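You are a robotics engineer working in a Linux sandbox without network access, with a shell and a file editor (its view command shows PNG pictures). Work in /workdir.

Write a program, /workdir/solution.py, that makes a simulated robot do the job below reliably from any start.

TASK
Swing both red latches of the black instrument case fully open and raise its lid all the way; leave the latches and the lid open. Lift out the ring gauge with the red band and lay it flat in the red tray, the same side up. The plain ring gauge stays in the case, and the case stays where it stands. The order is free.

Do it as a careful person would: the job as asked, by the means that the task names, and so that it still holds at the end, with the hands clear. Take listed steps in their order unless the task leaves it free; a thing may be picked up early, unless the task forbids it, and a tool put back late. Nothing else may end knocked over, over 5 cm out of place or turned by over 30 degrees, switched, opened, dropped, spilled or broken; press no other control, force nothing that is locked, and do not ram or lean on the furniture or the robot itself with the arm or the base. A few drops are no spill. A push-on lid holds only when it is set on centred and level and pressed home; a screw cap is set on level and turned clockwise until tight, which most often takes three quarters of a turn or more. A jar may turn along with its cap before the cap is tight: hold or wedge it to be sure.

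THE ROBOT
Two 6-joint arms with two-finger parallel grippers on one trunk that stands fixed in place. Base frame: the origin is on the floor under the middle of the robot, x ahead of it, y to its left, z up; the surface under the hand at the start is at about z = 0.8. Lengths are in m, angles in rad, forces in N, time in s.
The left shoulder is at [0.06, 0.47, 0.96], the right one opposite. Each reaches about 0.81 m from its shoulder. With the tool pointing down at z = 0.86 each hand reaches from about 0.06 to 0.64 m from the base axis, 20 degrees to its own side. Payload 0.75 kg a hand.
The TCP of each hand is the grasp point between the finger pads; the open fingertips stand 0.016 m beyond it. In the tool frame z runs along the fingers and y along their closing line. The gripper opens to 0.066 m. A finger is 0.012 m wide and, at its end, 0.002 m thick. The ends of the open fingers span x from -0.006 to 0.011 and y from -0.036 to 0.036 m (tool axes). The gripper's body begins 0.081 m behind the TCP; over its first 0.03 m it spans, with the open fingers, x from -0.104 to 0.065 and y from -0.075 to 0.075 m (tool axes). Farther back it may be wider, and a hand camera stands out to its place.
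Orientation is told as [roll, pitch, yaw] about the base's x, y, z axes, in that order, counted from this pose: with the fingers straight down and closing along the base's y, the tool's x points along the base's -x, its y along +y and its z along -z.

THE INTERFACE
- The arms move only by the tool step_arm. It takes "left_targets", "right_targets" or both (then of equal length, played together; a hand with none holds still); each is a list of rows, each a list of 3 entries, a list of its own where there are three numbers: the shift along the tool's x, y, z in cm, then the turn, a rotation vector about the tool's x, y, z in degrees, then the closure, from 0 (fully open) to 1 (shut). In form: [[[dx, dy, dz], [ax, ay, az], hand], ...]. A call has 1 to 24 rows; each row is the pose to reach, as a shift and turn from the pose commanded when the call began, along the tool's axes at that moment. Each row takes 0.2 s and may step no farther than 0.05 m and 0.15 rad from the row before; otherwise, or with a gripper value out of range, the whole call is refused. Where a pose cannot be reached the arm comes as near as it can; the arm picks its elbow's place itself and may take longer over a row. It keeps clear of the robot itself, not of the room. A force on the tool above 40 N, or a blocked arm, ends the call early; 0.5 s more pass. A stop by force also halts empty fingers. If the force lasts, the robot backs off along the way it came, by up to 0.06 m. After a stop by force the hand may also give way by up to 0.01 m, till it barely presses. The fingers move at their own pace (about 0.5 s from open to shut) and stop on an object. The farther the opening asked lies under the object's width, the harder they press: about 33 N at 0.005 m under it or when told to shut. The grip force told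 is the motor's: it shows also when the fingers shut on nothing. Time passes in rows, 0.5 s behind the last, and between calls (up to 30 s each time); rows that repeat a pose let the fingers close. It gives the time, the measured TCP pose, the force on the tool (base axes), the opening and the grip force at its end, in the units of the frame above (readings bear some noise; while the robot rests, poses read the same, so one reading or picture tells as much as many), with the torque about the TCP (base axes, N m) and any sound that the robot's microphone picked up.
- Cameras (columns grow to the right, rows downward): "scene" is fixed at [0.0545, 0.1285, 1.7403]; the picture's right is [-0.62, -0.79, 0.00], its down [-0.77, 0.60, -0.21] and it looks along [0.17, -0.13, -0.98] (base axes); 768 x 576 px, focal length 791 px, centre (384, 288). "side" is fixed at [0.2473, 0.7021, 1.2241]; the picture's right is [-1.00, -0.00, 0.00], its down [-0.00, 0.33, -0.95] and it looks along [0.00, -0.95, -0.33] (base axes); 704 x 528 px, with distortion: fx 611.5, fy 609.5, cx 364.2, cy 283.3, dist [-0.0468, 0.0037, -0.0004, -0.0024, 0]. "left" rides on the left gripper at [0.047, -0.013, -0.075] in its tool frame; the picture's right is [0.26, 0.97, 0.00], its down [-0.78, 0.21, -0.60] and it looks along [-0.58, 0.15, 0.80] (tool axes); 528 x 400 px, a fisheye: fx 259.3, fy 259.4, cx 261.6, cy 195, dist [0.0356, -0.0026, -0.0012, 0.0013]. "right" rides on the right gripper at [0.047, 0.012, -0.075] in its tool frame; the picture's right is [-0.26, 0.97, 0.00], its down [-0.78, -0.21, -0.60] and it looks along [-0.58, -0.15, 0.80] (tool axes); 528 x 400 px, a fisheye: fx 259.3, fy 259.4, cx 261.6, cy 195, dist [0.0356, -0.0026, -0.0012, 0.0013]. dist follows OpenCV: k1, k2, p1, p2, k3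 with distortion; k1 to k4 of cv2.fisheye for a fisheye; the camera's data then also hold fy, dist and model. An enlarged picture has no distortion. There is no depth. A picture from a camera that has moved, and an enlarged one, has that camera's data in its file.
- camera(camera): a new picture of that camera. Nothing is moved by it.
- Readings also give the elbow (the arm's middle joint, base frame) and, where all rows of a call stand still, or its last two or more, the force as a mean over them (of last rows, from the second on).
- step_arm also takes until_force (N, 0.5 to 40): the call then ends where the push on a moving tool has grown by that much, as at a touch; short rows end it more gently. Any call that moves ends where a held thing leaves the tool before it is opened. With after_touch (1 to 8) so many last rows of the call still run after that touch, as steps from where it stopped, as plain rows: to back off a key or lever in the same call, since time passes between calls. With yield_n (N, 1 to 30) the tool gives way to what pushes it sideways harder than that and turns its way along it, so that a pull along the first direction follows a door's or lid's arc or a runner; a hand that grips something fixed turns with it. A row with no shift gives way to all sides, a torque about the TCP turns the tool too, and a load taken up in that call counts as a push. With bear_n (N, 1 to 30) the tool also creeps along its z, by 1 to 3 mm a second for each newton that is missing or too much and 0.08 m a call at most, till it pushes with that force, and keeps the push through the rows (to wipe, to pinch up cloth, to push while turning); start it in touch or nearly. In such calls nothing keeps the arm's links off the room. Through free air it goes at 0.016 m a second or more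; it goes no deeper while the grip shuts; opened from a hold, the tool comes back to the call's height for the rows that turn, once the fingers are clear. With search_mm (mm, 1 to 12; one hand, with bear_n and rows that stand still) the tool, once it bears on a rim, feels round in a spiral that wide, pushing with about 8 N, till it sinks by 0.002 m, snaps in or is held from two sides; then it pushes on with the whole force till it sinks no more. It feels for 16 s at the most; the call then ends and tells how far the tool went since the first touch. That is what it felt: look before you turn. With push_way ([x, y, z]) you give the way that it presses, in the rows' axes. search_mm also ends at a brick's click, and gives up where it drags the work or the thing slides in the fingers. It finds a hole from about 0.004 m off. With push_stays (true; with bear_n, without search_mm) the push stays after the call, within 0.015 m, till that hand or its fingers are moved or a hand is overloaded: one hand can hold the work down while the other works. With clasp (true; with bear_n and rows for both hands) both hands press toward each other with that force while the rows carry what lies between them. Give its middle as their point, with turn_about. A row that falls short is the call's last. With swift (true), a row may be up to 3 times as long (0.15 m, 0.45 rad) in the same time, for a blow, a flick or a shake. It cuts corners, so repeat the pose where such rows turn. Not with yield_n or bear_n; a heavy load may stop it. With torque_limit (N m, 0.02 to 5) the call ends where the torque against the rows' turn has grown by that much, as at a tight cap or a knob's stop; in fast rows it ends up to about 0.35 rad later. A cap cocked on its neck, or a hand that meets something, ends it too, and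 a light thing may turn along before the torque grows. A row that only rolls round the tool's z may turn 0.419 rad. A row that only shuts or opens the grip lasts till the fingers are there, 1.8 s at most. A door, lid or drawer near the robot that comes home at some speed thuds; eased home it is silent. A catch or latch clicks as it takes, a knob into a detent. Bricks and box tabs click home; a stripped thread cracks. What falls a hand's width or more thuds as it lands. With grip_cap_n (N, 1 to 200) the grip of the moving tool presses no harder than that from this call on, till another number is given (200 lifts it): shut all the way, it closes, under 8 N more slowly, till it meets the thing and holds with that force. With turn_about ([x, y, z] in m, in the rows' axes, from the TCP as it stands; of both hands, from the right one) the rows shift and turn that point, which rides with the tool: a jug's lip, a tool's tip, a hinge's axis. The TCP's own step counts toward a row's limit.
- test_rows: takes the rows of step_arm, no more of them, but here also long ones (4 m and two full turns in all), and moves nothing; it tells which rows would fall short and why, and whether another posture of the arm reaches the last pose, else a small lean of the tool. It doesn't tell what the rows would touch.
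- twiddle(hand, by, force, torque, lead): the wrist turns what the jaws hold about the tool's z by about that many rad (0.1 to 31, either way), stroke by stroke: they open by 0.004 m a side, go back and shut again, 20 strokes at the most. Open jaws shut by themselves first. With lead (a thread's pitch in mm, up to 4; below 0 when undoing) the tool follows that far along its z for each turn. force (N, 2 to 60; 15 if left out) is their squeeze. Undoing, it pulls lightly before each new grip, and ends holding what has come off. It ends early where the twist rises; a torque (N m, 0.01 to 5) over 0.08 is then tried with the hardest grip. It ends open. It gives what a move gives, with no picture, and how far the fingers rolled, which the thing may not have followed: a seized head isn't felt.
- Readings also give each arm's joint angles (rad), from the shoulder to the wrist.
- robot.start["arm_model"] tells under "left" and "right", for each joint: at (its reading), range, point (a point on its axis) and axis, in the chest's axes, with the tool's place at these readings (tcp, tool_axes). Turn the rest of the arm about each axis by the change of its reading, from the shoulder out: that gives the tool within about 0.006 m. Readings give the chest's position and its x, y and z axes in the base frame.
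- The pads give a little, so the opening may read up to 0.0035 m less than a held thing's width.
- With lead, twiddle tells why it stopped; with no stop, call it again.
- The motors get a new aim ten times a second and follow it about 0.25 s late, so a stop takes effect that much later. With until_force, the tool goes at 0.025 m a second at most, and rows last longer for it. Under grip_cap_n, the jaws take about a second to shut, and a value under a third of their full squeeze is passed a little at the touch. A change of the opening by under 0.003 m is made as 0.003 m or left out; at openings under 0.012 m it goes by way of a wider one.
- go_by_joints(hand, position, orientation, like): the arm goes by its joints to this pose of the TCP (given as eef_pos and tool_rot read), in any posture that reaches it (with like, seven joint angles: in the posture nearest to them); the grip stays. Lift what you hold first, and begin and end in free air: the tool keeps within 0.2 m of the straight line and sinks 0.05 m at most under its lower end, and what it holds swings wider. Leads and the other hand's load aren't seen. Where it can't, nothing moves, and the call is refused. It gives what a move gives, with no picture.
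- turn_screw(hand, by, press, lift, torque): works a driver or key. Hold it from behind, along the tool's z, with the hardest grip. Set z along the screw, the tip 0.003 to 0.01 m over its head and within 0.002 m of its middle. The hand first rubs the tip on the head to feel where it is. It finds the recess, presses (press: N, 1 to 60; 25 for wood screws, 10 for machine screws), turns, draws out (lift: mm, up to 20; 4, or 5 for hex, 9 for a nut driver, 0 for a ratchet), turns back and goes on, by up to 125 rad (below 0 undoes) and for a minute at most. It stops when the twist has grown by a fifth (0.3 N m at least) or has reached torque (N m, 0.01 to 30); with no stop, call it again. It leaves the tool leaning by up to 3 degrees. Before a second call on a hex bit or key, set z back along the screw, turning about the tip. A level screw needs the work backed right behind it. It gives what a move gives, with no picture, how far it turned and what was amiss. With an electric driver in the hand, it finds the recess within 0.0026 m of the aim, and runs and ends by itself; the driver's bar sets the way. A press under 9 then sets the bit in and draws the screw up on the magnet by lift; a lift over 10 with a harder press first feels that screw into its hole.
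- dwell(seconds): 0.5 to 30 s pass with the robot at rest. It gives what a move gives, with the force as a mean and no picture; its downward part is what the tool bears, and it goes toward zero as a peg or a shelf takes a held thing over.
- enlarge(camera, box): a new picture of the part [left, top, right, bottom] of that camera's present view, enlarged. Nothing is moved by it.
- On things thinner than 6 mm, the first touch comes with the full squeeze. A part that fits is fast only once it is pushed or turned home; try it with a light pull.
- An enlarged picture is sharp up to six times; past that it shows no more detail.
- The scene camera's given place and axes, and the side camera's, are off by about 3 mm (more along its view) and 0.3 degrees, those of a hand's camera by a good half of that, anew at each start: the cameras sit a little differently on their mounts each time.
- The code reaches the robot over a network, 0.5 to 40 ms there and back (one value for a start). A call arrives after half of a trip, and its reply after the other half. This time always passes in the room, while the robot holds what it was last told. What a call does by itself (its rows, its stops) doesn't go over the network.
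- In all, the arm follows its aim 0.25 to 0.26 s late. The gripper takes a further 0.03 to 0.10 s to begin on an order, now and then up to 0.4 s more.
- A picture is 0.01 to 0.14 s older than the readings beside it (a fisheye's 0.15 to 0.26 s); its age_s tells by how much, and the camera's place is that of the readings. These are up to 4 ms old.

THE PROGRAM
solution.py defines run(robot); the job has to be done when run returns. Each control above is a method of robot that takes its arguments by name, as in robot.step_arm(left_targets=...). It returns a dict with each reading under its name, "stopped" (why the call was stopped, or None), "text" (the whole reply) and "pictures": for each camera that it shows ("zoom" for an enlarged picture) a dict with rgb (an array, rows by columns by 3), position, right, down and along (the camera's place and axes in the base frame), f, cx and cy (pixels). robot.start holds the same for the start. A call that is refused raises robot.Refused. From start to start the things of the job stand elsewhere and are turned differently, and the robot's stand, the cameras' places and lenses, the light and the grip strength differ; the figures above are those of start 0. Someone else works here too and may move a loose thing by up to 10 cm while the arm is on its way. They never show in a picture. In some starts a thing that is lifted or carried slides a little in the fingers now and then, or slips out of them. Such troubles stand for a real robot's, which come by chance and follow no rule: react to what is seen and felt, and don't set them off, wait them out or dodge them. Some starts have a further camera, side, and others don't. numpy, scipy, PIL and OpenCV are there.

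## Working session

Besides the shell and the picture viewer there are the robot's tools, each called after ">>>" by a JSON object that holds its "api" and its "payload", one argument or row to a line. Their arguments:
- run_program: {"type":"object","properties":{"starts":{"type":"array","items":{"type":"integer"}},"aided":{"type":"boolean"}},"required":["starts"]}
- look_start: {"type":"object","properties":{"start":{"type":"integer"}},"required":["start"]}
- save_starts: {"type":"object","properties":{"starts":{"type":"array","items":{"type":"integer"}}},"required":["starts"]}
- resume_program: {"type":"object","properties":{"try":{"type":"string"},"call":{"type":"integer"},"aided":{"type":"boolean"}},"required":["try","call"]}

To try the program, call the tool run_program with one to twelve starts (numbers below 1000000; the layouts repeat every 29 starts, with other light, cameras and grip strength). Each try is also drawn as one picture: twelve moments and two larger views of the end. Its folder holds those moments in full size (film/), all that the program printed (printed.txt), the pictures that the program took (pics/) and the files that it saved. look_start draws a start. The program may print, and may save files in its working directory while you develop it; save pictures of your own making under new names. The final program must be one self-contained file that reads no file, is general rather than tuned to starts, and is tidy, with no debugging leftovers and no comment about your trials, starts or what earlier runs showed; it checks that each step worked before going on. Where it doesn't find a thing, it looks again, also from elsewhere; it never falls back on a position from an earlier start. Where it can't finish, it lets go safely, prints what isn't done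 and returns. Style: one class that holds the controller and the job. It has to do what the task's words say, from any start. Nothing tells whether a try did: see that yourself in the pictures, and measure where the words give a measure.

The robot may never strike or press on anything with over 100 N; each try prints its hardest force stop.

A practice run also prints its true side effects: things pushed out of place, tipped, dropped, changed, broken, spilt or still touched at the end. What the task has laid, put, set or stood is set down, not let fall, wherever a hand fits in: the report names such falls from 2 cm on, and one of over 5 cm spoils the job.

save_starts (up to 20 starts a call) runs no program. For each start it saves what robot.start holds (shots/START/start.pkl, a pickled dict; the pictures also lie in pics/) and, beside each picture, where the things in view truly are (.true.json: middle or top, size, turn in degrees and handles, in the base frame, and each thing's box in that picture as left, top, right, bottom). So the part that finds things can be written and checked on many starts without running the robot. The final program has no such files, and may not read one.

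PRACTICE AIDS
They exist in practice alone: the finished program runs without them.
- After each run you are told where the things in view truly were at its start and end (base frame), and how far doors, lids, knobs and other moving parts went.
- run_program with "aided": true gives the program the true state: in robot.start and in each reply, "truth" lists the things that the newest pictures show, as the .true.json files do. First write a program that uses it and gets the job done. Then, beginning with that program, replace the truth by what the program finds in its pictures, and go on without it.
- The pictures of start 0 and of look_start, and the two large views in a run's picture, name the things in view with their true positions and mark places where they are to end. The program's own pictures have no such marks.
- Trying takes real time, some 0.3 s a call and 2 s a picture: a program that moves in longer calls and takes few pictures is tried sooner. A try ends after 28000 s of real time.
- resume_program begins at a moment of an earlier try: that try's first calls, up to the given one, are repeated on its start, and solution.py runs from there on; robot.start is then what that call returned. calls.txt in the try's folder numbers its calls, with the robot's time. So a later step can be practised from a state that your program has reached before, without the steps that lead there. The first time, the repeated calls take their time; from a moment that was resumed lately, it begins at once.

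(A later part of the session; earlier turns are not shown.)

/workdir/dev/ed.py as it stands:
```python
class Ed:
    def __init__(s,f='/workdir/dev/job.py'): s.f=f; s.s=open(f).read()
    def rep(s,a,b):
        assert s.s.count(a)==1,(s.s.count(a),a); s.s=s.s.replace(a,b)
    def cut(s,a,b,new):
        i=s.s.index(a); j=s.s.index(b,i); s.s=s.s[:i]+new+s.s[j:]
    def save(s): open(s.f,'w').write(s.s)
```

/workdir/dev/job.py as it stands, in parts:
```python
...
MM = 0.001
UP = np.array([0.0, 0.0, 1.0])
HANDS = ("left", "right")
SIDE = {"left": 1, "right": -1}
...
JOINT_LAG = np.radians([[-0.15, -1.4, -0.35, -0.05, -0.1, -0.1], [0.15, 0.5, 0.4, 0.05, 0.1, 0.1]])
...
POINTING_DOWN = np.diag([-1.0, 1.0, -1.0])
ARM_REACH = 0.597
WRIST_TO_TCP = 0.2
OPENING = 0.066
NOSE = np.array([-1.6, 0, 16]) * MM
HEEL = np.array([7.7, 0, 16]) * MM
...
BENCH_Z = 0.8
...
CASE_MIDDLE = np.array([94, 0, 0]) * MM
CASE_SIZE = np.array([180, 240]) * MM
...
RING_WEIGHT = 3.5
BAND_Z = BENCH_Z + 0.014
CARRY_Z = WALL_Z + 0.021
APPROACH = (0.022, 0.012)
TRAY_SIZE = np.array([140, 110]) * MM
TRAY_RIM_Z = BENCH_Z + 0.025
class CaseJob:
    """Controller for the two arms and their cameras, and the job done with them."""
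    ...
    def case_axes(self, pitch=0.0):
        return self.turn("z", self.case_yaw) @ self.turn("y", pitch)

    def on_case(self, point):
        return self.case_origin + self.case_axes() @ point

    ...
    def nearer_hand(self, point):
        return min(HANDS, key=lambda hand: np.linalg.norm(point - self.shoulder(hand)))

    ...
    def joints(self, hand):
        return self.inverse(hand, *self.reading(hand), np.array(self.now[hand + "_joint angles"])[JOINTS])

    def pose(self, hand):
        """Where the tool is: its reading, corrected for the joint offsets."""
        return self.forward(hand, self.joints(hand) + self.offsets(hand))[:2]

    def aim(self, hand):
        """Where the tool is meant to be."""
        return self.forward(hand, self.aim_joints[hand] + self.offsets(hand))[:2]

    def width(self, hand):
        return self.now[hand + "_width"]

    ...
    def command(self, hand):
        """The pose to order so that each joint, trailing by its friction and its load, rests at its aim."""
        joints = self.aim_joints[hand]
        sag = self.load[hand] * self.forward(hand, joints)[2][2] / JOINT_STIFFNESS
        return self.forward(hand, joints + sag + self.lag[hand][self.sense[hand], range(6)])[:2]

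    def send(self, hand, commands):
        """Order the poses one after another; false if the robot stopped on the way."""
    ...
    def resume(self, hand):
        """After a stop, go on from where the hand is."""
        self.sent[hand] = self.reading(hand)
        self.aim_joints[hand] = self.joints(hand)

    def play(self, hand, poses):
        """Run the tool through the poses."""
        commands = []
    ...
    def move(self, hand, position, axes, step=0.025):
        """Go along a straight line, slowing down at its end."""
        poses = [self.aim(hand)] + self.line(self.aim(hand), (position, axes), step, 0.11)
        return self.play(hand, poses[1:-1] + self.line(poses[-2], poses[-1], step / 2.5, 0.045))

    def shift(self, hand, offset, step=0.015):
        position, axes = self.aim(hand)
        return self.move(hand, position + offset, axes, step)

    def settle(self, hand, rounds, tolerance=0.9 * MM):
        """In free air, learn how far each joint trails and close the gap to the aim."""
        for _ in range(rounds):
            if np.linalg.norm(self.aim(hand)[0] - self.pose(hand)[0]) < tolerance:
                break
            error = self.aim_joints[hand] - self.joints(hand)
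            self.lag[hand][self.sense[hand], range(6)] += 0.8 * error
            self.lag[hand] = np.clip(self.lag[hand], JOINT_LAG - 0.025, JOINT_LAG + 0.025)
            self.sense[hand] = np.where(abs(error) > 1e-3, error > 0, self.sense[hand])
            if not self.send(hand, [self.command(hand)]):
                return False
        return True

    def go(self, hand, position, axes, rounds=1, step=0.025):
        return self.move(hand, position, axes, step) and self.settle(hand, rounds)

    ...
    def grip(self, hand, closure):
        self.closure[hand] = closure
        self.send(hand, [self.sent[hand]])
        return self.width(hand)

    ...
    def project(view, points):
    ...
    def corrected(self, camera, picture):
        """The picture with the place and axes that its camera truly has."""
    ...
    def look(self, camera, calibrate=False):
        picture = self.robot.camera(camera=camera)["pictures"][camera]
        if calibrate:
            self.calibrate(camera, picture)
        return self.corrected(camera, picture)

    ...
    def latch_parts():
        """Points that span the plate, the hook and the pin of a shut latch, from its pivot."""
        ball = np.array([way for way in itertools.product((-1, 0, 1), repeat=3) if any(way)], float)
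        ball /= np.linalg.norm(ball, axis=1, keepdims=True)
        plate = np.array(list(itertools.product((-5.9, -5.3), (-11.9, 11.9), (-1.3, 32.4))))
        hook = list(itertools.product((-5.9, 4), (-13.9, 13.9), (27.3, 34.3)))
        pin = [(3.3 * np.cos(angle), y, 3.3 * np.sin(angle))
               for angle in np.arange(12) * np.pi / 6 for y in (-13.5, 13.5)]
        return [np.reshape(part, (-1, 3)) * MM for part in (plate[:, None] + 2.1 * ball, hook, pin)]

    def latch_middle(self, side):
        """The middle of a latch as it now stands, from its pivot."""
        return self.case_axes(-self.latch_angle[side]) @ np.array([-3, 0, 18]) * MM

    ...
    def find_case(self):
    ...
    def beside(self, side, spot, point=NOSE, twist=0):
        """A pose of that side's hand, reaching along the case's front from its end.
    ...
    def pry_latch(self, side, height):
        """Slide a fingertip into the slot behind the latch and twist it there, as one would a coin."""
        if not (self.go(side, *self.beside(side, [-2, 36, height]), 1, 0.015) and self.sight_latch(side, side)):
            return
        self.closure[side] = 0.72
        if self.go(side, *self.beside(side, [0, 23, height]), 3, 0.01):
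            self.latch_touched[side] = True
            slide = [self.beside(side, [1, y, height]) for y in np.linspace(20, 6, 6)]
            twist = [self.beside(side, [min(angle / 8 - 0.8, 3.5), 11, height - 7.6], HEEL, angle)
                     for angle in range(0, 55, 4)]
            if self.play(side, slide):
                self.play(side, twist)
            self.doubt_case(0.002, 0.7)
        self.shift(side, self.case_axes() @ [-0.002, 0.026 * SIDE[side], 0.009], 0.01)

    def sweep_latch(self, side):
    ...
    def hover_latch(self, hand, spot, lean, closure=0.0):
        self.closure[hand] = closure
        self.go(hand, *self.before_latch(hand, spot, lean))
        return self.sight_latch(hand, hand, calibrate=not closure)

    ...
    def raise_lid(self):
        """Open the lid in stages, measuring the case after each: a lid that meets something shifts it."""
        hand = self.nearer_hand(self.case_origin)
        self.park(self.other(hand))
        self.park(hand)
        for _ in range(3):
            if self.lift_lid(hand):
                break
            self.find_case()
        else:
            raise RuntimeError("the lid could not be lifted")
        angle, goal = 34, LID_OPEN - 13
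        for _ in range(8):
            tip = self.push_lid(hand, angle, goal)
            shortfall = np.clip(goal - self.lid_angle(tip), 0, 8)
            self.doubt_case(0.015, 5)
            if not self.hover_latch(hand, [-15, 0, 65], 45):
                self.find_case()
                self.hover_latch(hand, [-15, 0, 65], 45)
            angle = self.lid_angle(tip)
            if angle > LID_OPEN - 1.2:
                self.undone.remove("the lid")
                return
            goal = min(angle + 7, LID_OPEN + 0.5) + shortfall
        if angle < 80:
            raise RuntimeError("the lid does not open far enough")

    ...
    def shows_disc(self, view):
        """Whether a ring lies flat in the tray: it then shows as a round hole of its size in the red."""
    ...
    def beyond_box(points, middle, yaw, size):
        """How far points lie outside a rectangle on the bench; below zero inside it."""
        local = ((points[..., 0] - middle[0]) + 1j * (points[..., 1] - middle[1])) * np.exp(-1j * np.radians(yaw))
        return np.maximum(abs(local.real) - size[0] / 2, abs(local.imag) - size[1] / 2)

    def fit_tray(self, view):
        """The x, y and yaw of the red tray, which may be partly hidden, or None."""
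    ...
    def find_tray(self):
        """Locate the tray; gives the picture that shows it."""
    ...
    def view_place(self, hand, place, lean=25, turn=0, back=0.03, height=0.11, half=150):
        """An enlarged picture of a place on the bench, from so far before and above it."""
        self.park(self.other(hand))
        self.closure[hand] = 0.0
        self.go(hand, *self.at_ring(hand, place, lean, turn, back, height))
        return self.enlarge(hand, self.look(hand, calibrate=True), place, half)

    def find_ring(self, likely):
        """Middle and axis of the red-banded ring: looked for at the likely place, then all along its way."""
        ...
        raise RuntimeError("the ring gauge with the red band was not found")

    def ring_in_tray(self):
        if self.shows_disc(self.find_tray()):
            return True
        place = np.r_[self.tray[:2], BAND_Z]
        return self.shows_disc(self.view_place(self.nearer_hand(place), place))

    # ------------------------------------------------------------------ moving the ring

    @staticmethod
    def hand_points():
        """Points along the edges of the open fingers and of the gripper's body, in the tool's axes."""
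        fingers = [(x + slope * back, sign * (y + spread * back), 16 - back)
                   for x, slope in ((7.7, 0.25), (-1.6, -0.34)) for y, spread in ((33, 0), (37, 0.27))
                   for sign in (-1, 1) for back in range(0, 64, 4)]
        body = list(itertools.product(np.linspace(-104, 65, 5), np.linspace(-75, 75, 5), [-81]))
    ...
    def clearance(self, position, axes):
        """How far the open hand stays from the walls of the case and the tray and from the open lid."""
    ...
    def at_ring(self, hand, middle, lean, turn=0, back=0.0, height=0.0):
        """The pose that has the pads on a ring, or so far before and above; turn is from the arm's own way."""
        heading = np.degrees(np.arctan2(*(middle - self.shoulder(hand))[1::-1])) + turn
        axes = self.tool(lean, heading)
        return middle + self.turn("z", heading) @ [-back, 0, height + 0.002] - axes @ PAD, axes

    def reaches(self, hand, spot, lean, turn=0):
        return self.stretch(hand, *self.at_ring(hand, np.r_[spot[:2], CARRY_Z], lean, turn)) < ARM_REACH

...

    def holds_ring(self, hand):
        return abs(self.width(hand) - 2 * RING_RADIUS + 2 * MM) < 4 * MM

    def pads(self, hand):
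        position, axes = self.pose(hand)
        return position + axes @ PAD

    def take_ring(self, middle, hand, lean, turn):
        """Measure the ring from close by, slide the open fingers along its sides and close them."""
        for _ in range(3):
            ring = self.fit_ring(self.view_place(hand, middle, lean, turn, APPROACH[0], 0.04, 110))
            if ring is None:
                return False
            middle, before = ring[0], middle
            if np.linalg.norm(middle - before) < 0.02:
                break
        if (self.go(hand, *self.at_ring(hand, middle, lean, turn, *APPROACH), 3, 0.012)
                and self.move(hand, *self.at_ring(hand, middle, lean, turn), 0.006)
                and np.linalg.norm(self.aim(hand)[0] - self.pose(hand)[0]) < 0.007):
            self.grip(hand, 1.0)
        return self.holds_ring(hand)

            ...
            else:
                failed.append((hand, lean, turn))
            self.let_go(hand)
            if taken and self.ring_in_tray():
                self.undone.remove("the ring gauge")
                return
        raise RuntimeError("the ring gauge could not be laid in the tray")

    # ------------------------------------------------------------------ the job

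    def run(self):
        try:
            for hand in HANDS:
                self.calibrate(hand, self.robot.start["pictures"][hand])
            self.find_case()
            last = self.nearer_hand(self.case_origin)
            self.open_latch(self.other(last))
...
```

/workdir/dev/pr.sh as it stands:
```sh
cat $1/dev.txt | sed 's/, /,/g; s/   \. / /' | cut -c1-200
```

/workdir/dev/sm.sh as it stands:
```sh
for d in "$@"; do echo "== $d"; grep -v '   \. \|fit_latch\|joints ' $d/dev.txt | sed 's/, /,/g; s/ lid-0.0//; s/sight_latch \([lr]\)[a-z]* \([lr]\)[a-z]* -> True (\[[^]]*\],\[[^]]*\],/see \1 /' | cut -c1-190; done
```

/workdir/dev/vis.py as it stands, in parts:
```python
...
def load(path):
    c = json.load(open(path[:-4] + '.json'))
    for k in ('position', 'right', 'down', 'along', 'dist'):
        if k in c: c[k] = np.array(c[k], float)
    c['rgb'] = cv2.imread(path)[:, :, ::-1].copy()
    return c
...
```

```bash
cd /workdir && cat > dev/reach.py <<'EOF'
import numpy as np,re
s="0(.39,.112;.379,-.199) 1(.49,.117;.412,-.207) 2(.44,.115;.447,-.165) 3(.44,-.035;.458,-.276) 4(.44,.169;.423,-.182) 5(.403,-.03;.439,-.357) 6(.395,.02;.421,-.313) 7(.44,-.013;.389,-.281) 8(.49,.215;.456,-.002) 9(.44,.012;.504,-.205) 10(.461,.07;.357,-.268) 11(.548,.02;.446,-.217) 12(.49,.029;.441,-.203) 13(.44,.117;.382,-.185) 14(.49,.21;.499,-.161) 15(.395,.02;.388,-.207) 16(.44,-.061;.439,-.252) 17(.44,.141;.382,-.079) 18(.44,.041;.487,-.182) 19(.484,.02;.46,-.285) 20(.44,-.05;.365,-.261) 21(.44,.159;.421,-.151) 22(.49,.039;.456,-.217) 23(.39,.025;.36,-.277) 24(.44,.022;.401,-.205) 25(.39,-.101;.376,-.315) 26(.44,.078;.454,-.28) 27(.49,-.091;.503,-.334) 28(.39,-.031;.412,-.332)"
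LAY={int(m[0]):[float(x) for x in m[1:]] for m in re.findall(r"(\d+)\(([-.\d]+),([-.\d]+);([-.\d]+),([-.\d]+)\)",s)}
if __name__=='__main__':
  for k,(cx,cy,tx,ty) in LAY.items():
    d=lambda x,y,s: np.hypot(x-.06,y-.47*s)
    print(k,'R: ring %.2f/%.2f tray %.2f'%(d(cx,cy-.05,-1),d(cx,cy+.05,-1),d(tx,ty,-1)),'  L: ring %.2f/%.2f tray %.2f'%(d(cx,cy-.05,1),d(cx,cy+.05,1),d(tx,ty,1)))
EOF
python3 dev/reach.py; grep -h "choose_grasp" runs/02[12]_*/dev.txt | cut -c1-130 | awk 'NR<=16'
```

```text
0 R: ring 0.63/0.71 tray 0.42   L: ring 0.52/0.45 tray 0.74
1 R: ring 0.69/0.77 tray 0.44   L: ring 0.59/0.53 tray 0.76
2 R: ring 0.66/0.74 tray 0.49   L: ring 0.56/0.49 tray 0.74
3 R: ring 0.54/0.62 tray 0.44   L: ring 0.67/0.59 tray 0.85
4 R: ring 0.70/0.79 tray 0.46   L: ring 0.52/0.46 tray 0.75
5 R: ring 0.52/0.60 tray 0.40   L: ring 0.65/0.57 tray 0.91
6 R: ring 0.55/0.64 tray 0.39   L: ring 0.60/0.52 tray 0.86
7 R: ring 0.56/0.63 tray 0.38   L: ring 0.65/0.58 tray 0.82
8 R: ring 0.77/0.85 tray 0.61   L: ring 0.53/0.48 tray 0.62
9 R: ring 0.58/0.65 tray 0.52   L: ring 0.63/0.56 tray 0.81
10 R: ring 0.63/0.71 tray 0.36   L: ring 0.60/0.53 tray 0.80
11 R: ring 0.66/0.73 tray 0.46   L: ring 0.70/0.63 tray 0.79
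12 R: ring 0.62/0.70 tray 0.47   L: ring 0.65/0.58 tray 0.77
13 R: ring 0.66/0.74 tray 0.43   L: ring 0.55/0.49 tray 0.73
14 R: ring 0.76/0.85 tray 0.54   L: ring 0.53/0.48 tray 0.77
15 R: ring 0.55/0.64 tray 0.42   L: ring 0.60/0.52 tray 0.75
16 R: ring 0.52/0.60 tray 0.44   L: ring 0.69/0.61 tray 0.82
17 R: ring 0.68/0.76 tray 0.51   L: ring 0.54/0.47 tray 0.64
18 R: ring 0.60/0.68 tray 0.52   L: ring 0.61/0.54 tray 0.78
19 R: ring 0.61/0.69 tray 0.44   L: ring 0.66/0.58 tray 0.85
20 R: ring 0.53/0.60 tray 0.37   L: ring 0.69/0.60 tray 0.79
21 R: ring 0.69/0.78 tray 0.48   L: ring 0.52/0.46 tray 0.72
22 R: ring 0.63/0.71 tray 0.47   L: ring 0.65/0.57 tray 0.79
23 R: ring 0.55/0.64 tray 0.36   L: ring 0.59/0.51 tray 0.80
24 R: ring 0.58/0.66 tray 0.43   L: ring 0.63/0.55 tray 0.76
25 R: ring 0.46/0.53 tray 0.35   L: ring 0.70/0.62 tray 0.85
26 R: ring 0.63/0.71 tray 0.44   L: ring 0.58/0.51 tray 0.85
27 R: ring 0.54/0.61 tray 0.46   L: ring 0.75/0.67 tray 0.92
28 R: ring 0.51/0.59 tray 0.38   L: ring 0.64/0.56 tray 0.88
126 choose_grasp -> (right,30)  | L80(5,0,0) R80(4,0,0) lid100.0 ring[0.393,0.062,0.814]t0
118 choose_grasp -> (right,30)  | L80(0,17,0) R80(-19,18,0) lid100.0 ring[0.376,-0.143,0.814]t0
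139 choose_grasp -> (right,30)  | L80(0,17,0) R80(-19,18,0) lid100.0 ring[0.375,-0.141,0.814]t0
119 choose_grasp -> (right,30,0)  | L80(-11,-33,0) R80(19,-30,0) lid100.0 ring[0.559,-0.046,0.814]t0 tray[0.437,-0.237,0.812]t0
112 choose_grasp -> (left,30,0)  | L80(6,6,0) R80(1,6,0) lid100.0 ring[0.492,0.163,0.814]t0
152 choose_grasp -> (left,30,0)  | L80(-19,101,0) R80(-31,101,0) lid100.0 ring[0.499,0.147,0.809]t0
176 choose_grasp -> (left,30,-15)  | L80(-14,73,0) R80(-9,73,0) lid100.0 ring[0.501,0.135,0.809]t0
187 choose_grasp -> (left,35,0)  | L80(-14,73,0) R80(-9,73,0) lid100.0 ring[0.501,0.135,0.809]t0
196 choose_grasp -> (left,40,0)  | L80(-14,73,0) R80(-9,73,0) lid100.0 ring[0.501,0.135,0.809]t0
207 choose_grasp -> (left,35,-15)  | L80(-14,73,0) R80(-9,73,0) lid100.0 ring[0.501,0.135,0.809]t0
218 choose_grasp -> (left,30,-30)  | L80(-14,73,0) R80(-9,73,0) lid100.0 ring[0.501,0.135,0.809]t0
229 choose_grasp -> (left,40,-15)  | L80(-14,73,0) R80(-9,73,0) lid100.0 ring[0.501,0.135,0.809]t0
114 choose_grasp -> (right,30,0)  | L80(3,4,0) R80(0,4,0) lid100.0 ring[0.484,-0.028,0.814]t0
115 choose_grasp -> (right,30,0)  | L80(-3,10,0) R80(-19,11,0) lid100.0 ring[0.475,-0.139,0.814]t0
126 choose_grasp -> (right,30,0)  | L80(0,-5,0) R80(4,-5,0) lid99.4 ring[0.443,-0.089,0.814]t0
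110 choose_grasp -> (left,30,0)  | L80(3,3,0) R80(1,3,0) lid100.0 ring[0.492,0.167,0.814]t0
```

View /workdir/shots/14/pics/000_scene.png

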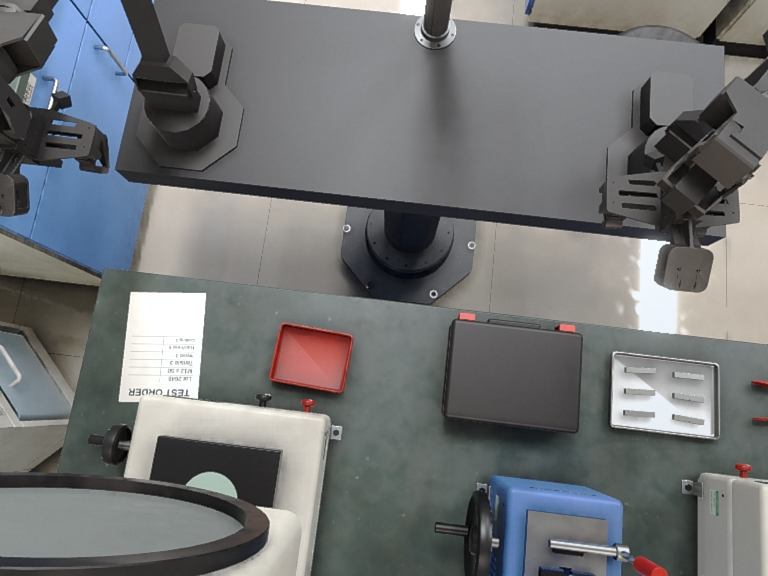

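```bash
cd /workdir && sh dev/sm.sh runs/022_start11 | cut -c1-150 | head -48
```

```text
== runs/022_start11
3 find_case -> None ([456.9,17.6,819.0],0.100) | L0(0,0,0) R0(0,0,0)
9 see r 0.000) | L0(0,0,0) R0(0,0,0)
13 see r 0.000) | L0(0,0,0) R0(0,0,0)
20 pry_latch right -> None  | L0(1,2,0) R26(1,2,0) tray[0.448,-0.235,0.812]t0
23 see r 25.774) | L0(1,2,0) R26(2,2,0) ring[0.549,-0.028,0.814]t0 tray[0.437,-0.237,0.812]t0
26 sweep_latch right -> None  | L0(2,5,0) R80(1,5,0) ring[0.549,-0.026,0.814]t0 tray[0.437,-0.237,0.812]t0
29 see r 80.631) | L0(2,5,0) R80(1,5,0) ring[0.549,-0.026,0.814]t0 tray[0.437,-0.237,0.812]t0
38 see l 0.000) | L0(2,5,0) R80(1,5,0) ring[0.549,-0.026,0.814]t0 tray[0.437,-0.237,0.812]t0
42 see l 0.000) | L0(2,5,0) R80(1,5,0) ring[0.549,-0.026,0.814]t0 tray[0.437,-0.237,0.812]t0
47 pry_latch left -> None  | L30(3,4,0) R80(1,4,0) ring[0.549,-0.027,0.814]t0 tray[0.437,-0.237,0.812]t0
50 see l 29.946) | L30(3,4,0) R80(1,4,0) ring[0.549,-0.027,0.814]t0 tray[0.437,-0.237,0.812]t0
55 sweep_latch left -> None  | L80(3,1,0) R80(3,1,0) ring[0.551,-0.029,0.814]t0 tray[0.437,-0.237,0.812]t0
58 see l 80.262) | L80(3,1,0) R80(3,1,0) ring[0.551,-0.029,0.814]t0 tray[0.437,-0.237,0.812]t0
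65 see l 79.427) | L80(3,1,0) R80(3,1,0) ring[0.551,-0.029,0.814]t0 tray[0.437,-0.237,0.812]t0
69 see l 80.495) | L80(3,1,0) R80(3,1,0) ring[0.551,-0.029,0.814]t0 tray[0.437,-0.237,0.812]t0
73 see l 80.329) | L80(3,1,0) R80(3,1,0) ring[0.551,-0.029,0.814]t0 tray[0.437,-0.237,0.812]t0
75 pinch_keeper left -> True  | L80(3,1,0) R80(3,1,0) ring[0.551,-0.03,0.814]t0 tray[0.437,-0.237,0.812]t0
78 lift_lid left -> True  | L80(4,1,0) R80(3,1,0) lid37.1 ring[0.551,-0.03,0.814]t0 tray[0.437,-0.237,0.812]t0
84 lid_angle -> 86.683  | L80(4,1,0) R80(3,1,0) lid86.4 ring[0.551,-0.03,0.814]t0 tray[0.437,-0.237,0.812]t0
88 see l 80.722) | L80(4,1,0) R80(3,1,0) lid86.4 ring[0.551,-0.03,0.814]t0 tray[0.437,-0.237,0.812]t0
88 lid_angle -> 86.280  | L80(4,1,0) R80(3,1,0) lid86.4 ring[0.551,-0.03,0.814]t0 tray[0.437,-0.237,0.812]t0
92 lid_angle -> 90.868  | L80(0,-2,0) R80(3,-2,0) lid92.2 ring[0.55,-0.031,0.814]t0 tray[0.437,-0.237,0.812]t0
96 see l 80.425) | L80(0,-2,0) R80(3,-2,0) lid92.2 ring[0.55,-0.031,0.814]t0 tray[0.437,-0.237,0.812]t0
96 lid_angle -> 91.663  | L80(0,-2,0) R80(3,-2,0) lid92.2 ring[0.55,-0.031,0.814]t0 tray[0.437,-0.237,0.812]t0
100 lid_angle -> 97.243  | L80(-11,-33,0) R80(19,-30,0) lid100.0 ring[0.559,-0.046,0.814]t0 tray[0.437,-0.237,0.812]t0
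104 sight_latch left left -> False ([460.2,109.3,818.4],[1.0,0.1,-0.3,-1.9,-1.7,-0.5],80.425) | L80(-11,-33,0) R80(19,-30,0) lid100.0 ring[0.559,-0.04
107 find_case -> None ([462.9,-17.6,819.0],9.884) | L80(-11,-33,0) R80(19,-30,0) lid100.0 ring[0.559,-0.046,0.814]t0 tray[0.437,-0.237,0.812]t0
111 see l 80.597) | L80(-11,-33,0) R80(19,-30,0) lid100.0 ring[0.559,-0.046,0.814]t0 tray[0.437,-0.237,0.812]t0
111 lid_angle -> 99.655  | L80(-11,-33,0) R80(19,-30,0) lid100.0 ring[0.559,-0.046,0.814]t0 tray[0.437,-0.237,0.812]t0
114 fit_tray -> [0.44,-0.242,73.335] (0.990,1.020)[[0.437,-0.237,0.812],73.0] | L80(-11,-33,0) R80(19,-30,0) lid100.0 ring[0.559,-0.046,0.814]t0 tray[
119 fit_ring -> ([565.8,-48.2,812.5],[-11.8,-3.2,999.9]) (1.000,150,(2.400,-0.500,-1.500,0.200,-0.700)) | L80(-11,-33,0) R80(19,-30,0) lid100.0 ring[0
119 choose_grasp -> (right,30,0)  | L80(-11,-33,0) R80(19,-30,0) lid100.0 ring[0.559,-0.046,0.814]t0 tray[0.437,-0.237,0.812]t0
126 fit_ring -> ([578.0,-49.7,813.3],[-22.1,16.4,999.6]) (1.000,150,(0.800,1.300,-0.700,-0.900,-1.300)) | L80(-11,-33,0) R80(19,-30,0) lid100.0 ring[0
131 take_ring right -> True  | L80(-11,-33,0) R80(19,-30,0) lid100.0 ring[0.56,-0.047,0.814]t0 tray[0.437,-0.237,0.812]t0
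138 fit_tray -> [0.451,-0.239,73.145] (0.330,0.700)[[0.437,-0.237,0.812],73.0] | L80(-11,-33,0) R80(19,-30,0) lid100.0 ring[0.403,-0.255,0.857]t1 tray
140 set_down right -> True  | L80(-11,-33,0) R80(19,-30,0) lid100.0 ring[0.437,-0.239,0.813]t0 tray[0.437,-0.237,0.812]t0
140 deliver_ring right -> None  | L80(-11,-33,0) R80(19,-30,0) lid100.0 ring[0.437,-0.239,0.813]t0 tray[0.437,-0.237,0.812]t0
146 fit_tray -> [0.44,-0.242,72.99] (0.820,1.030)[[0.437,-0.237,0.812],73.0] | L80(-11,-33,0) R80(19,-30,0) lid100.0 ring[0.437,-0.239,0.813]t0 tray[0
146 shows_disc -> True [29.20.2] | L80(-11,-33,0) R80(19,-30,0) lid100.0 ring[0.437,-0.239,0.813]t0 tray[0.437,-0.237,0.812]t0
```

```bash
cd /workdir && ls runs/022_start11 runs/022_start11/film; python3 - <<'EOF'
import json
for t in json.load(open('/workdir/shots/11/pics/000_scene.true.json')): print({k:v for k,v in t.items() if k!='box'})
EOF
```

```text
runs/022_start11:
calls.txt
dev.txt
film
film.png
kept.pkl
log.pkl
pics
printed.txt
solution.py

runs/022_start11/film:
00_0s.png
01_12s.png
02_33s.png
03_52s.png
04_72s.png
05_88s.png
06_105s.png
07_129s.png
08_155s.png
09_167s.png
10_197s.png
11_218s.pngTraceback (most recent call last):
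  File "<stdin>", line 2, in <module>
AttributeError: 'str' object has no attribute 'items'
```

```bash
cd /workdir && sh dev/pr.sh runs/022_start11 | sed -n '/^14 /,/^23 /p;/^96 lid_angle/,/^104/p' | cut -c1-150; python3 - <<'EOF'
import json
d=json.load(open('/workdir/shots/11/pics/000_scene.true.json'))
for k in d:
    if isinstance(d[k],list):
        for t in d[k]: print({a:b for a,b in t.items() if a!='box'})
EOF
```

```text
14  r 6 [440,-103,838] e [1.2,2.7,3.9] w 0.0185 L0(0,0,0) R0(0,0,0) lid-0.0
15  r 2 [440,-102,838] e [1.1,1.9,3.6] w 0.0185 L0(0,0,0) R0(0,0,0) lid-0.0
16  r 2 [440,-100,840] e [0.9,0.1,2.0] w 0.0185 L0(0,0,0) R0(0,0,0) lid-0.0
17  r 2 [440,-100,841] e [0.7,-0.4,1.3] w 0.0185 L0(0,0,0) R0(0,0,0) lid-0.0
18  r 7 [443,-85,842] e [-0.4,1.8,0.0] w 0.0179 L0(1,1,0) R0(1,1,0) lid-0.0
19  r 15 [443,-88,835] e [-0.5,0.0,-0.9] w 0.0179 L0(1,2,0) R26(1,2,0) lid-0.0 tray[0.448,-0.219,0.812]t0
20  r 6 [439,-113,837] e [0.7,-0.3,5.3] w 0.0183 L0(1,2,0) R26(1,2,0) lid-0.0 tray[0.448,-0.235,0.812]t0
20 pry_latch right -> None  | L0(1,2,0) R26(1,2,0) lid-0.0 tray[0.448,-0.235,0.812]t0
21  r 12 [419,-115,883] e [-0.1,0.9,4.2] w 0.0659 L0(1,2,0) R26(2,2,0) lid-0.0 tray[0.437,-0.237,0.812]t0
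23 fit_latch right -> ([456.1,-65.4,819.6],[0.28,25.821,0.956])  | L0(1,2,0) R26(2,2,0) lid-0.0 ring[0.549,-0.028,0.814]t0 tray[0.437,-0.237,0.812]t0
96 lid_angle -> 91.663  | L80(0,-2,0) R80(3,-2,0) lid92.2 ring[0.55,-0.031,0.814]t0 tray[0.437,-0.237,0.812]t0
97  l 12 [609,76,998] e [-0.0,-0.8,1.2] w 0.0022 L80(0,-2,0) R80(3,-2,0) lid92.2 ring[0.55,-0.031,0.814]t0 tray[0.437,-0.237,0.812]t0
98  l 2 [609,75,1000] e [-0.4,0.5,-0.4] w 0.0022 L80(0,-2,0) R80(3,-2,0) lid92.2 ring[0.55,-0.031,0.814]t0 tray[0.437,-0.237,0.812]t0
99  l 11 [650,61,999] e [11.0,15.3,-2.9] w 0.002 L80(-11,-33,0) R80(19,-30,0) lid100.0 ring[0.559,-0.046,0.814]t0 tray[0.437,-0.237,0.812]t0
100  l 6 [601,74,987] e [-0.4,1.0,8.2] w 0.0022 L80(-11,-33,0) R80(19,-30,0) lid100.0 ring[0.559,-0.046,0.814]t0 tray[0.437,-0.237,0.812]t0
100 lid_angle -> 97.243  | L80(-11,-33,0) R80(19,-30,0) lid100.0 ring[0.559,-0.046,0.814]t0 tray[0.437,-0.237,0.812]t0
101  l 11 [433,108,892] e [-0.1,0.3,1.4] w 0.066 L80(-11,-33,0) R80(19,-30,0) lid100.0 ring[0.559,-0.046,0.814]t0 tray[0.437,-0.237,0.812]t0
102  l 2 [432,108,893] e [0.7,0.6,1.0] w 0.066 L80(-11,-33,0) R80(19,-30,0) lid100.0 ring[0.559,-0.046,0.814]t0 tray[0.437,-0.237,0.812]t0
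104 fit_latch left -> None  | L80(-11,-33,0) R80(19,-30,0) lid100.0 ring[0.559,-0.046,0.814]t0 tray[0.437,-0.237,0.812]t0
{'name': 'left case latch', 'centre': [0.449, 0.112, 0.836], 'handles': [[0.447, 0.112, 0.85]], 'moves': 'turns', 'axis': [0.0, -1.0, 0.0], 'pivot': [0.454, 0.112, 0.819], 'now': 0.0, 'shut_open': [0.0, 80.0]}
{'name': 'right case latch', 'centre': [0.449, -0.072, 0.836], 'handles': [[0.447, -0.072, 0.85]], 'moves': 'turns', 'axis': [0.0, -1.0, 0.0], 'pivot': [0.454, -0.072, 0.819], 'now': 0.0, 'shut_open': [0.0, 80.0]}
{'name': 'instrument case lid', 'centre': [0.548, 0.02, 0.85], 'handles': [[0.458, 0.02, 0.85]], 'moves': 'turns', 'axis': [0.0, 1.0, 0.0], 'pivot': [0.638, 0.02, 0.836], 'now': -0.0, 'shut_open': [0.0, 100.0]}
{'name': 'scrap tray', 'centre': [0.446, -0.217, 0.812], 'size': [0.14, 0.11, 0.025], 'yaw': 72.0, 'tilt': 0, 'foot_top_z': [0.8, 0.825]}
{'name': 'thread ring gauge', 'centre': [0.548, 0.07, 0.814], 'size': [0.06, 0.06, 0.018], 'yaw': -88.0, 'tilt': 0, 'foot_top_z': [0.805, 0.823]}
{'name': 'instrument case', 'centre': [0.541, 0.02, 0.818], 'size': [0.24, 0.193, 0.036], 'yaw': -90.0, 'tilt': 0, 'foot_top_z': [0.8, 0.836]}
{'name': 'projector lamp switch', 'centre': [0.585, -0.2, 0.86], 'handles': [[0.581, -0.2, 0.86]], 'moves': 'turns', 'axis': [1.0, 0.0, 0.0], 'pivot': [0.6, -0.2, 0.86], 'now': -0.0, 'shut_open': [0.0, 70.0]}
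{'name': 'projector focus dial', 'centre': [0.585, -0.28, 0.86], 'handles': [[0.581, -0.28, 0.86]], 'moves': 'turns', 'axis': [1.0, 0.0, 0.0], 'pivot': [0.6, -0.28, 0.86], 'now': -0.0, 'shut_open': [0.0, 200.0]}
```

View /workdir/runs/022_start11/film.png

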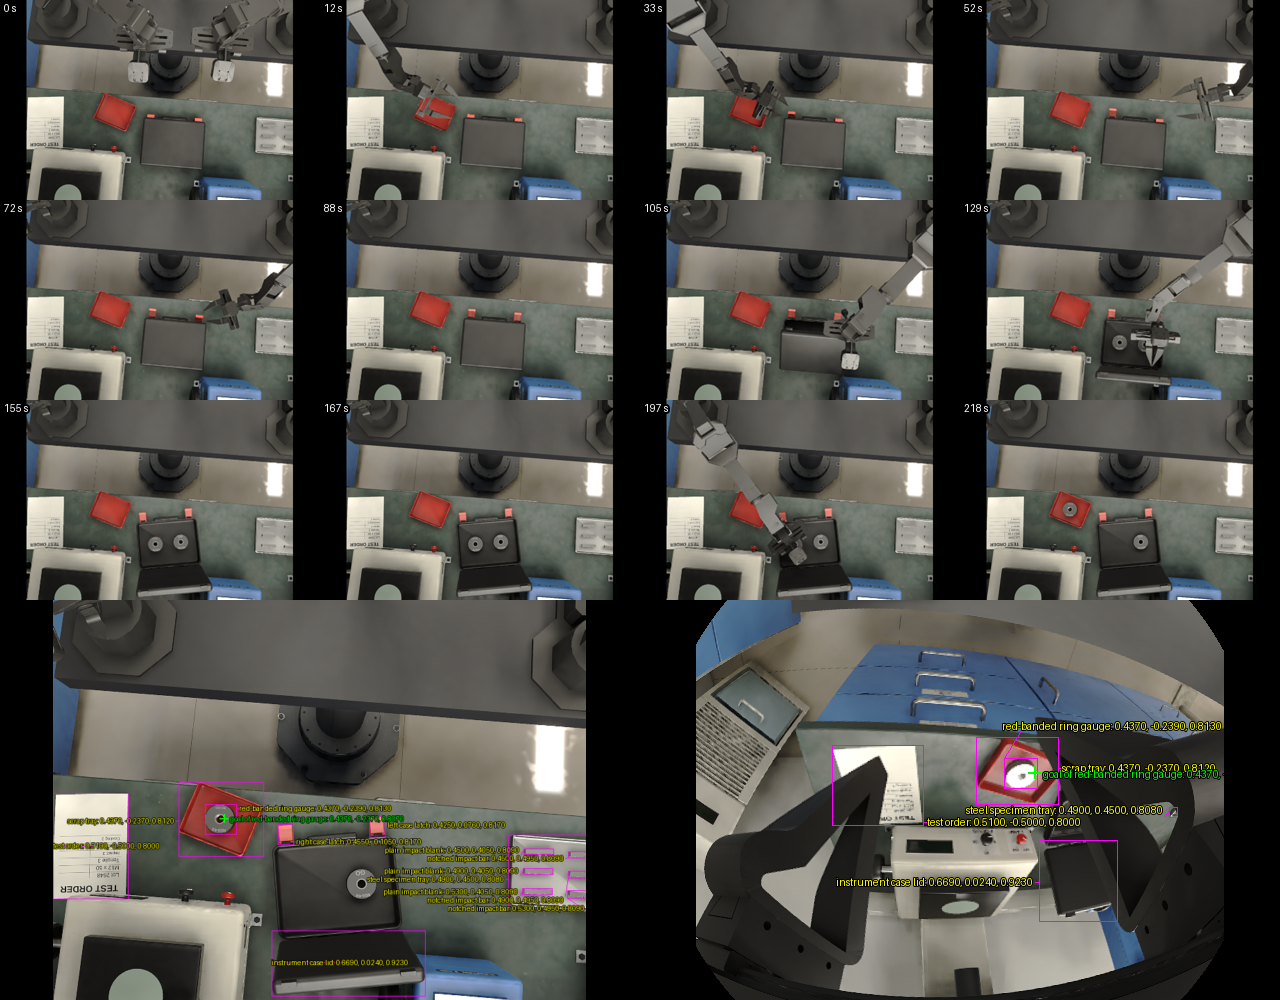

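```bash
cd /workdir && python3 - <<'EOF'
import json,glob
import numpy as np
for s in range(29):
    T={}
    for f in glob.glob(f'/workdir/shots/{s}/pics/*.true.json'):
        d=json.load(open(f))
        for k in d:
            if isinstance(d[k],list):
                for t in d[k]: T[t['name']]=t
    c=T['instrument case lid']['centre']
    print(s,[(n[:6],round(t['centre'][1]-c[1],3)) for n,t in T.items() if 'ring' in n],end='; ')
EOF
cp dev/job.py dev/old/job_v5.py
cat > /tmp/e.py <<'EOF'
import sys; sys.path.insert(0,'/workdir/dev')
from ed import Ed
e=Ed()
e.cut('''        plate = np.array(list(itertools.product((-5.9, -5.3)''','''    def latch_middle''','''        plate = np.array(list(itertools.product((-6.2, -4.6), (-12.3, 12.3), (-2.35, 33.1))))
        hook = list(itertools.product((-6.2, 4), (-14, 14), (27.4, 34.85)))
        pin = [(3.4 * np.cos(angle), y, 3.4 * np.sin(angle))
               for angle in np.arange(12) * np.pi / 6 for y in (-13.9, 13.9)]
        return [np.reshape(part, (-1, 3)) * MM for part in (plate[:, None] + 1.7 * ball, hook, pin)]

''')
e.rep('''        self.shift(side, self.case_axes() @ [-0.002, 0.026 * SIDE[side], 0.009], 0.01)
''','''        self.move(side, *self.beside(side, [-2, 36, height + 10]), 0.01)
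''')
e.rep('''            if not self.hover_latch(hand, [-15, 0, 65], 45):
                self.find_case()
                self.hover_latch(hand, [-15, 0, 65], 45)
''','''            if not self.hover_latch(hand, [-20, 0, 65], 35):
                self.find_case()
                self.hover_latch(hand, [-20, 0, 65], 35)
''')
e.rep('''    def width(self, hand):''','''    def trailing(self, hand):
        return np.linalg.norm(self.aim(hand)[0] - self.pose(hand)[0])

    def width(self, hand):''')
e.rep('''        self.aim_joints[hand] = self.joints(hand)

    def play''','''        self.aim_joints[hand] = self.joints(hand)
        self.lag[hand] = JOINT_LAG.copy()

    def play''')
e.rep('''        """In free air, learn how far each joint trails and close the gap to the aim."""
        for _ in range(rounds):
            if np.linalg.norm(self.aim(hand)[0] - self.pose(hand)[0]) < tolerance:
                break
''','''        """Learn how far each joint trails and close the gap to the aim; false if something is in the way."""
        for _ in range(rounds):
            if self.trailing(hand) < tolerance:
                break
            if self.trailing(hand) > BLOCKED:
                return False
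''')
e.rep('''ARM_REACH = 0.597
''','''ARM_REACH = 0.597
EASY_REACH = 0.52
BLOCKED = 0.018
''')
e.cut('''    def reaches(self''','''    def holds_ring''','''    def strain(self, hand, spot, lean, turn=0):
        """By how many cm the arm stretches beyond its easy reach to hold a ring over the spot."""
        stretch = self.stretch(hand, *self.at_ring(hand, np.r_[spot[:2], CARRY_Z], lean, turn))
        return 100 * max(stretch - EASY_REACH, 0) if stretch < ARM_REACH else np.inf

    def bare_spot(self, view):
        """The bare spot between the case and the tray that suits both arms best, or None."""
        grey = cv2.GaussianBlur(view["rgb"].astype(np.float32), (0, 0), 1)
        patch = np.array([(x, y, 0) for x in range(-40, 41, 4) for y in range(-40, 41, 4)]) * MM
        best, least = None, np.inf
        for spot in np.linspace(self.on_case(CASE_MIDDLE / 2)[:2], self.tray[:2], 40):
            where = self.project(view, np.r_[spot, BENCH_Z] + patch).T[::-1]
            colours = [map_coordinates(grey[..., channel], where, order=1, mode="nearest") for channel in range(3)]
            cost = max(self.strain(hand, spot, 15) for hand in HANDS) + np.ptp(colours, axis=1).max() / 10
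            if (cost < least and self.beyond_box(spot, self.tray, self.tray[2], TRAY_SIZE) > 0.06
                    and self.beyond_box(spot, self.on_case(CASE_MIDDLE), self.case_yaw, CASE_SIZE) > 0.06):
                best, least = spot, cost
        return best

    def choose_grasp(self, middle, axis, spare, failed):
        """Hand, lean and turn that keep clear of the walls and suit the ring's tilt, and where to take it.

        The ring goes straight to the tray if one arm reaches both; else the other takes over at the spare spot.
        """
        def cost(hand, lean, turn, goal):
            poses = [self.at_ring(hand, middle, lean, turn, *standoff) for standoff in ((0, 0), APPROACH)]
            tight = max(4 - min(self.clearance(*pose) for pose in poses) / MM, 0)
            askew = max(abs(axis @ poses[0][1][:, 1]) - 0.08, 0)
            strain = max(self.strain(hand, middle, lean, turn), self.strain(hand, goal, lean))
            return (tight + 60 * askew + strain + 4.5 * (goal is spare) + abs(turn) / 30 + abs(lean - 30) / 15
                    + failed.count((hand, lean, turn)))

        goals = [self.tray] + [spare] * bool(spare is not None and np.linalg.norm(spare - middle[:2]) > 0.06)
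        best = min(itertools.product(HANDS, (15, 30, 35, 40), range(-90, 91, 15), goals), key=lambda way: cost(*way))
        if np.isinf(cost(*best)):
            raise RuntimeError("the ring gauge or the tray is out of reach")
        return best

''')
e.cut('''        if (self.go(hand, *self.at_ring(hand, middle, lean, turn, *APPROACH)''','''    # ------------------------------------------------------------------ the job''','''        if (self.go(hand, *self.at_ring(hand, middle, lean, turn, *APPROACH), 3, 0.012) and self.trailing(hand) < 0.006
                and self.move(hand, *self.at_ring(hand, middle, lean, turn), 0.006) and self.trailing(hand) < 0.007):
            self.grip(hand, 1.0)
        return self.holds_ring(hand)

    def carry(self, hand, lean, spot, back=0.0):
        """Bring the held ring over the spot, level and just above the walls; false if that fails."""
        goal = self.at_ring(hand, np.r_[spot[:2], CARRY_Z], lean, 0, back)
        for _ in range(4):
            rise = goal[0][2] - self.aim(hand)[0][2]
            if not self.holds_ring(hand):
                break
            if ((abs(rise) < 2 * MM or self.shift(hand, UP * rise, 0.01) and self.settle(hand, 2, 0.005))
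                    and self.move(hand, *goal, 0.014) and self.settle(hand, 1, 0.005)):
                return self.holds_ring(hand)
        return False

    def set_down(self, hand, lean, spot):
        """Lower the ring till it bears on the spot; false if it meets something higher up."""
        if self.carry(hand, lean, spot):
            self.shift(hand, UP * (BENCH_Z + 0.008 - CARRY_Z), 0.012)
        return self.holds_ring(hand) and self.pads(hand)[2] < TRAY_RIM_Z + 0.004

    def follow_tray(self, hand, lean):
        """Carry the ring up to the tray and look again, as that may have moved; false if it can't be had."""
        for _ in range(4):
            if np.isinf(self.strain(hand, self.tray, lean)) or not self.carry(hand, lean, self.tray, 0.025):
                return False
            fits = (self.fit_tray(self.look(camera)) for camera in (hand, "scene"))
            tray = next((fit for fit in fits if fit is not None), None)
            if tray is None:
                return False
            before, self.tray = self.tray, tray
            if np.linalg.norm((tray - before)[:2]) < 0.018:
                return True
        return False

    def deliver_ring(self, hand, lean, goal):
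        """Set the held ring down at the goal or, failing that, back where it was."""
        start = self.pads(hand)
        self.load[hand] = RING_WEIGHT
        clear_of_lid = np.minimum((start[:2] + goal[:2]) / 2, [start[0], np.inf])
        done = self.carry(hand, lean, clear_of_lid)
        if goal is self.tray:
            done, goal = done and self.follow_tray(hand, lean), self.tray
        if not (done and self.set_down(hand, lean, goal)) and self.carry(hand, lean, clear_of_lid):
            self.set_down(hand, lean, start)

    def let_go(self, hand):
        """Take the load off the arm, open the fingers and raise them clear."""
        self.load[hand] = 0.0
        self.lag[hand] = JOINT_LAG.copy()
        self.send(hand, [self.command(hand)])
        self.grip(hand, 0.0)
        self.shift(hand, UP * 0.05)

    def move_ring(self):
        view = self.find_tray()
        place, failed = self.on_case(CASE_MIDDLE), []
        for _ in range(10):
            spare = self.bare_spot(view)
            place, axis = self.find_ring(place)
            hand, lean, turn, goal = self.choose_grasp(place, axis, spare, failed)
            if not self.take_ring(place, hand, lean, turn):
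                failed.append((hand, lean, turn))
                self.let_go(hand)
                continue
            self.deliver_ring(hand, lean, goal)
            place = self.pads(hand)
            self.let_go(hand)
            view = self.find_tray()
            if self.ring_in_tray(view, place):
                self.undone.remove("the ring gauge")
                return
        raise RuntimeError("the ring gauge could not be laid in the tray")

''')
e.cut('''    def ring_in_tray''','''    # ------------------------------------------------------------------ moving the ring''','''    def ring_in_tray(self, view, left_at):
        """Whether the view shows the ring in the tray; if it was left near there, a hand looks too."""
        place = np.r_[self.tray[:2], BAND_Z]
        return self.shows_disc(view) or (np.linalg.norm(left_at - place) < 0.12
                                         and self.shows_disc(self.view_place(self.nearer_hand(place), place)))

''')
e.save()
EOF
python3 /tmp/e.py && python3 dev/t_latch2.py runs/021_* runs/022_* | tail -12
```

```text
0 [('thread', 0.05)]; 1 [('thread', 0.05)]; 2 []; 3 [('red-ba', -0.05)]; 4 []; 5 []; 6 [('thread', 0.05)]; 7 [('red-ba', -0.05)]; 8 [('red-ba', -0.05)]; 9 [('red-ba', -0.05)]; 10 []; 11 [('thread', 0.05)]; 12 []; 13 []; 14 [('red-ba', -0.05)]; 15 []; 16 [('red-ba', -0.05)]; 17 []; 18 [('thread', 0.05)]; 19 [('red-ba', -0.05)]; 20 []; 21 [('red-ba', -0.05)]; 22 []; 23 [('red-ba', -0.05)]; 24 [('thread', 0.05)]; 25 []; 26 []; 27 [('thread', 0.05)]; 28 [('thread', 0.05)]; 022_start19 9 right 0.0 [1.8, 2.6, -1.3, 0.9, 0.6, 1.2] 1.0 [-2.4, -2.5, -1.0] old
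022_start19 23 right 27.1 [1.2, 2.2, -1.0, -0.2, -0.1, 0.3] 1.0 [-0.1, 26.3, 1.2] old
022_start19 39 left 0.0 [1.9, -2.3, -0.8, -1.1, 0.9, -1.7] 1.0 [-2.4, -2.3, 3.2] old
022_start19 53 left 31.8 [1.3, -2.3, -1.0, -0.0, 0.1, -0.3] 1.0 [0.0, 31.6, -1.4] old
022_start20 9 left 0.0 [2.0, -2.2, -0.9, -1.0, 0.7, -1.6] 0.99 [0.6, 0.4, 2.7] old
022_start20 37 right 0.0 [1.8, 3.2, -1.1, 1.3, 0.7, 1.4] 1.0 [2.9, -3.9, -0.6] old
022_start20 44 right 0.0 [2.0, 3.2, -1.2, 1.4, 0.9, 1.7] 1.0 [0.7, -1.2, 1.3] old
022_start20 51 right 0.0 [1.8, 2.9, -1.0, 1.4, 0.9, 1.8] 0.99 [0.6, -0.8, 1.5] old
022_start20 57 right 0.0 [1.9, 3.0, -1.1, 1.3, 0.8, 1.7] 0.99 [0.7, -0.5, 1.7] old
022_start20 64 right 0.0 [1.9, 3.0, -1.2, 1.0, 0.8, 1.7] 1.0 [0.8, -0.2, 1.7] old
022_start20 71 right 0.0 [1.9, 3.1, -1.2, 1.2, 0.8, 1.6] 1.0 [0.8, -0.2, 1.8] old
154 median [ 0.77 -0.03 -0.57  0.08  0.02  0.1   0.98  0.23  0.22  0.3 ] mad [0.81 1.77 0.61 0.72 0.43 0.59 0.02 0.04 0.48 0.72] share min [0.35 0.46 0.63 0.8  0.9 ]
```

```bash
cd /workdir && cat > dev/t_plan.py <<'EOF'
import pickle,sys,numpy as np,time
sys.path.insert(0,'dev')
from job import *
from reach import LAY
import json
class R: pass
for s,(cx,cy,tx,ty) in LAY.items():
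    r=R(); r.start=pickle.load(open(f'shots/{s}/start.pkl','rb')); j=CaseJob(r)
    T={t['name']:t for f in ('scene','left','right') for k,v in json.load(open(f'shots/{s}/pics/000_{f}.true.json')).items() if isinstance(v,list) for t in v}
    j.case_origin=np.array([cx-.094,cy,.819]); j.tray=np.array([tx,ty,T.get('scrap tray',{}).get('yaw',90)])
    spare=j.bare_spot(j.corrected('scene',r.start['pictures']['scene'])); o=[]
    for dy in (-.05,.05):
        m=np.array([cx,cy+dy,.814]); t=time.time()
        try:
            h,lean,turn,goal=j.choose_grasp(m,UP,spare,[])
            o.append(f"{h[0]} {lean} {turn} {'relay' if goal is spare else 'tray'} {j.strain(h,m,lean,turn):.1f}/{j.strain(h,goal,lean):.1f} c{1000*min(j.clearance(*j.at_ring(h,m,lean,turn,*q)) for q in ((0,0),APPROACH)):.0f}")
        except RuntimeError as e: o.append('none')
    print(s,None if spare is None else spare.round(2).tolist(),*o,sep=' | ')
print(time.time()-t)
EOF
python3 dev/t_plan.py
```

```text
0 | None | r 35 0 tray 0.0/0.0 c5 | r 40 0 tray 6.4/0.0 c9
1 | None | r 40 0 tray 3.9/0.0 c3 | none
2 | None | r 40 0 tray 0.8/0.0 c3 | none
3 | None | r 30 0 tray 0.0/0.0 c4 | r 30 0 tray 0.0/0.0 c16
4 | [0.41, -0.02] | l 30 0 relay 0.0/0.0 c16 | l 30 0 relay 0.0/0.0 c5
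5 | None | r 30 0 tray 0.0/0.0 c5 | r 30 0 tray 0.0/0.0 c16
6 | None | r 30 0 tray 0.0/0.0 c5 | r 35 0 tray 0.3/0.0 c15
7 | None | r 30 0 tray 0.0/0.0 c4 | r 35 0 tray 0.1/0.0 c13
8 | None | l 30 0 tray 0.0/0.1 c16 | l 30 0 tray 0.0/0.1 c7
9 | None | r 30 0 tray 0.0/0.0 c5 | r 40 0 tray 0.5/0.0 c9
10 | None | r 35 0 tray 0.1/0.0 c4 | r 40 0 tray 6.4/0.0 c9
11 | None | r 40 0 tray 0.8/0.0 c3 | none
12 | None | r 30 0 tray 0.6/0.0 c4 | r 40 0 tray 4.9/0.0 c9
13 | None | r 40 0 tray 0.9/0.0 c3 | none
14 | [0.47, 0.0] | l 35 0 relay 0.0/0.0 c13 | l 35 0 relay 0.0/0.0 c5
15 | None | r 30 0 tray 0.0/0.0 c5 | r 35 0 tray 0.3/0.0 c15
16 | None | r 30 0 tray 0.0/0.0 c4 | r 30 0 tray 0.0/0.0 c16
17 | None | l 40 0 tray 0.0/0.0 c11 | l 35 0 tray 0.0/0.4 c4
18 | None | r 30 0 tray 0.0/0.0 c5 | r 40 0 tray 2.9/0.0 c9
19 | None | r 30 0 tray 0.0/0.0 c4 | r 40 0 tray 3.8/0.0 c9
20 | None | r 30 0 tray 0.0/0.0 c4 | r 30 0 tray 0.0/0.0 c16
21 | [0.41, -0.02] | l 30 0 relay 0.0/0.0 c16 | l 30 0 relay 0.0/0.0 c5
22 | None | r 35 0 tray 0.0/0.0 c4 | r 40 0 tray 5.6/0.0 c9
23 | None | r 30 0 tray 0.0/0.0 c5 | r 40 0 tray 0.0/0.0 c9
24 | None | r 30 0 tray 0.0/0.0 c5 | r 40 0 tray 1.3/0.0 c9
25 | None | r 30 0 tray 0.0/0.0 c4 | r 30 0 tray 0.0/0.0 c16
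26 | None | r 35 0 tray 0.0/0.0 c4 | r 40 0 tray 6.0/0.0 c9
27 | None | r 30 0 tray 0.0/0.0 c5 | r 30 0 tray 0.0/0.0 c16
28 | None | r 30 0 tray 0.0/0.0 c5 | r 30 0 tray 0.0/0.0 c16
0.03928327560424805
```

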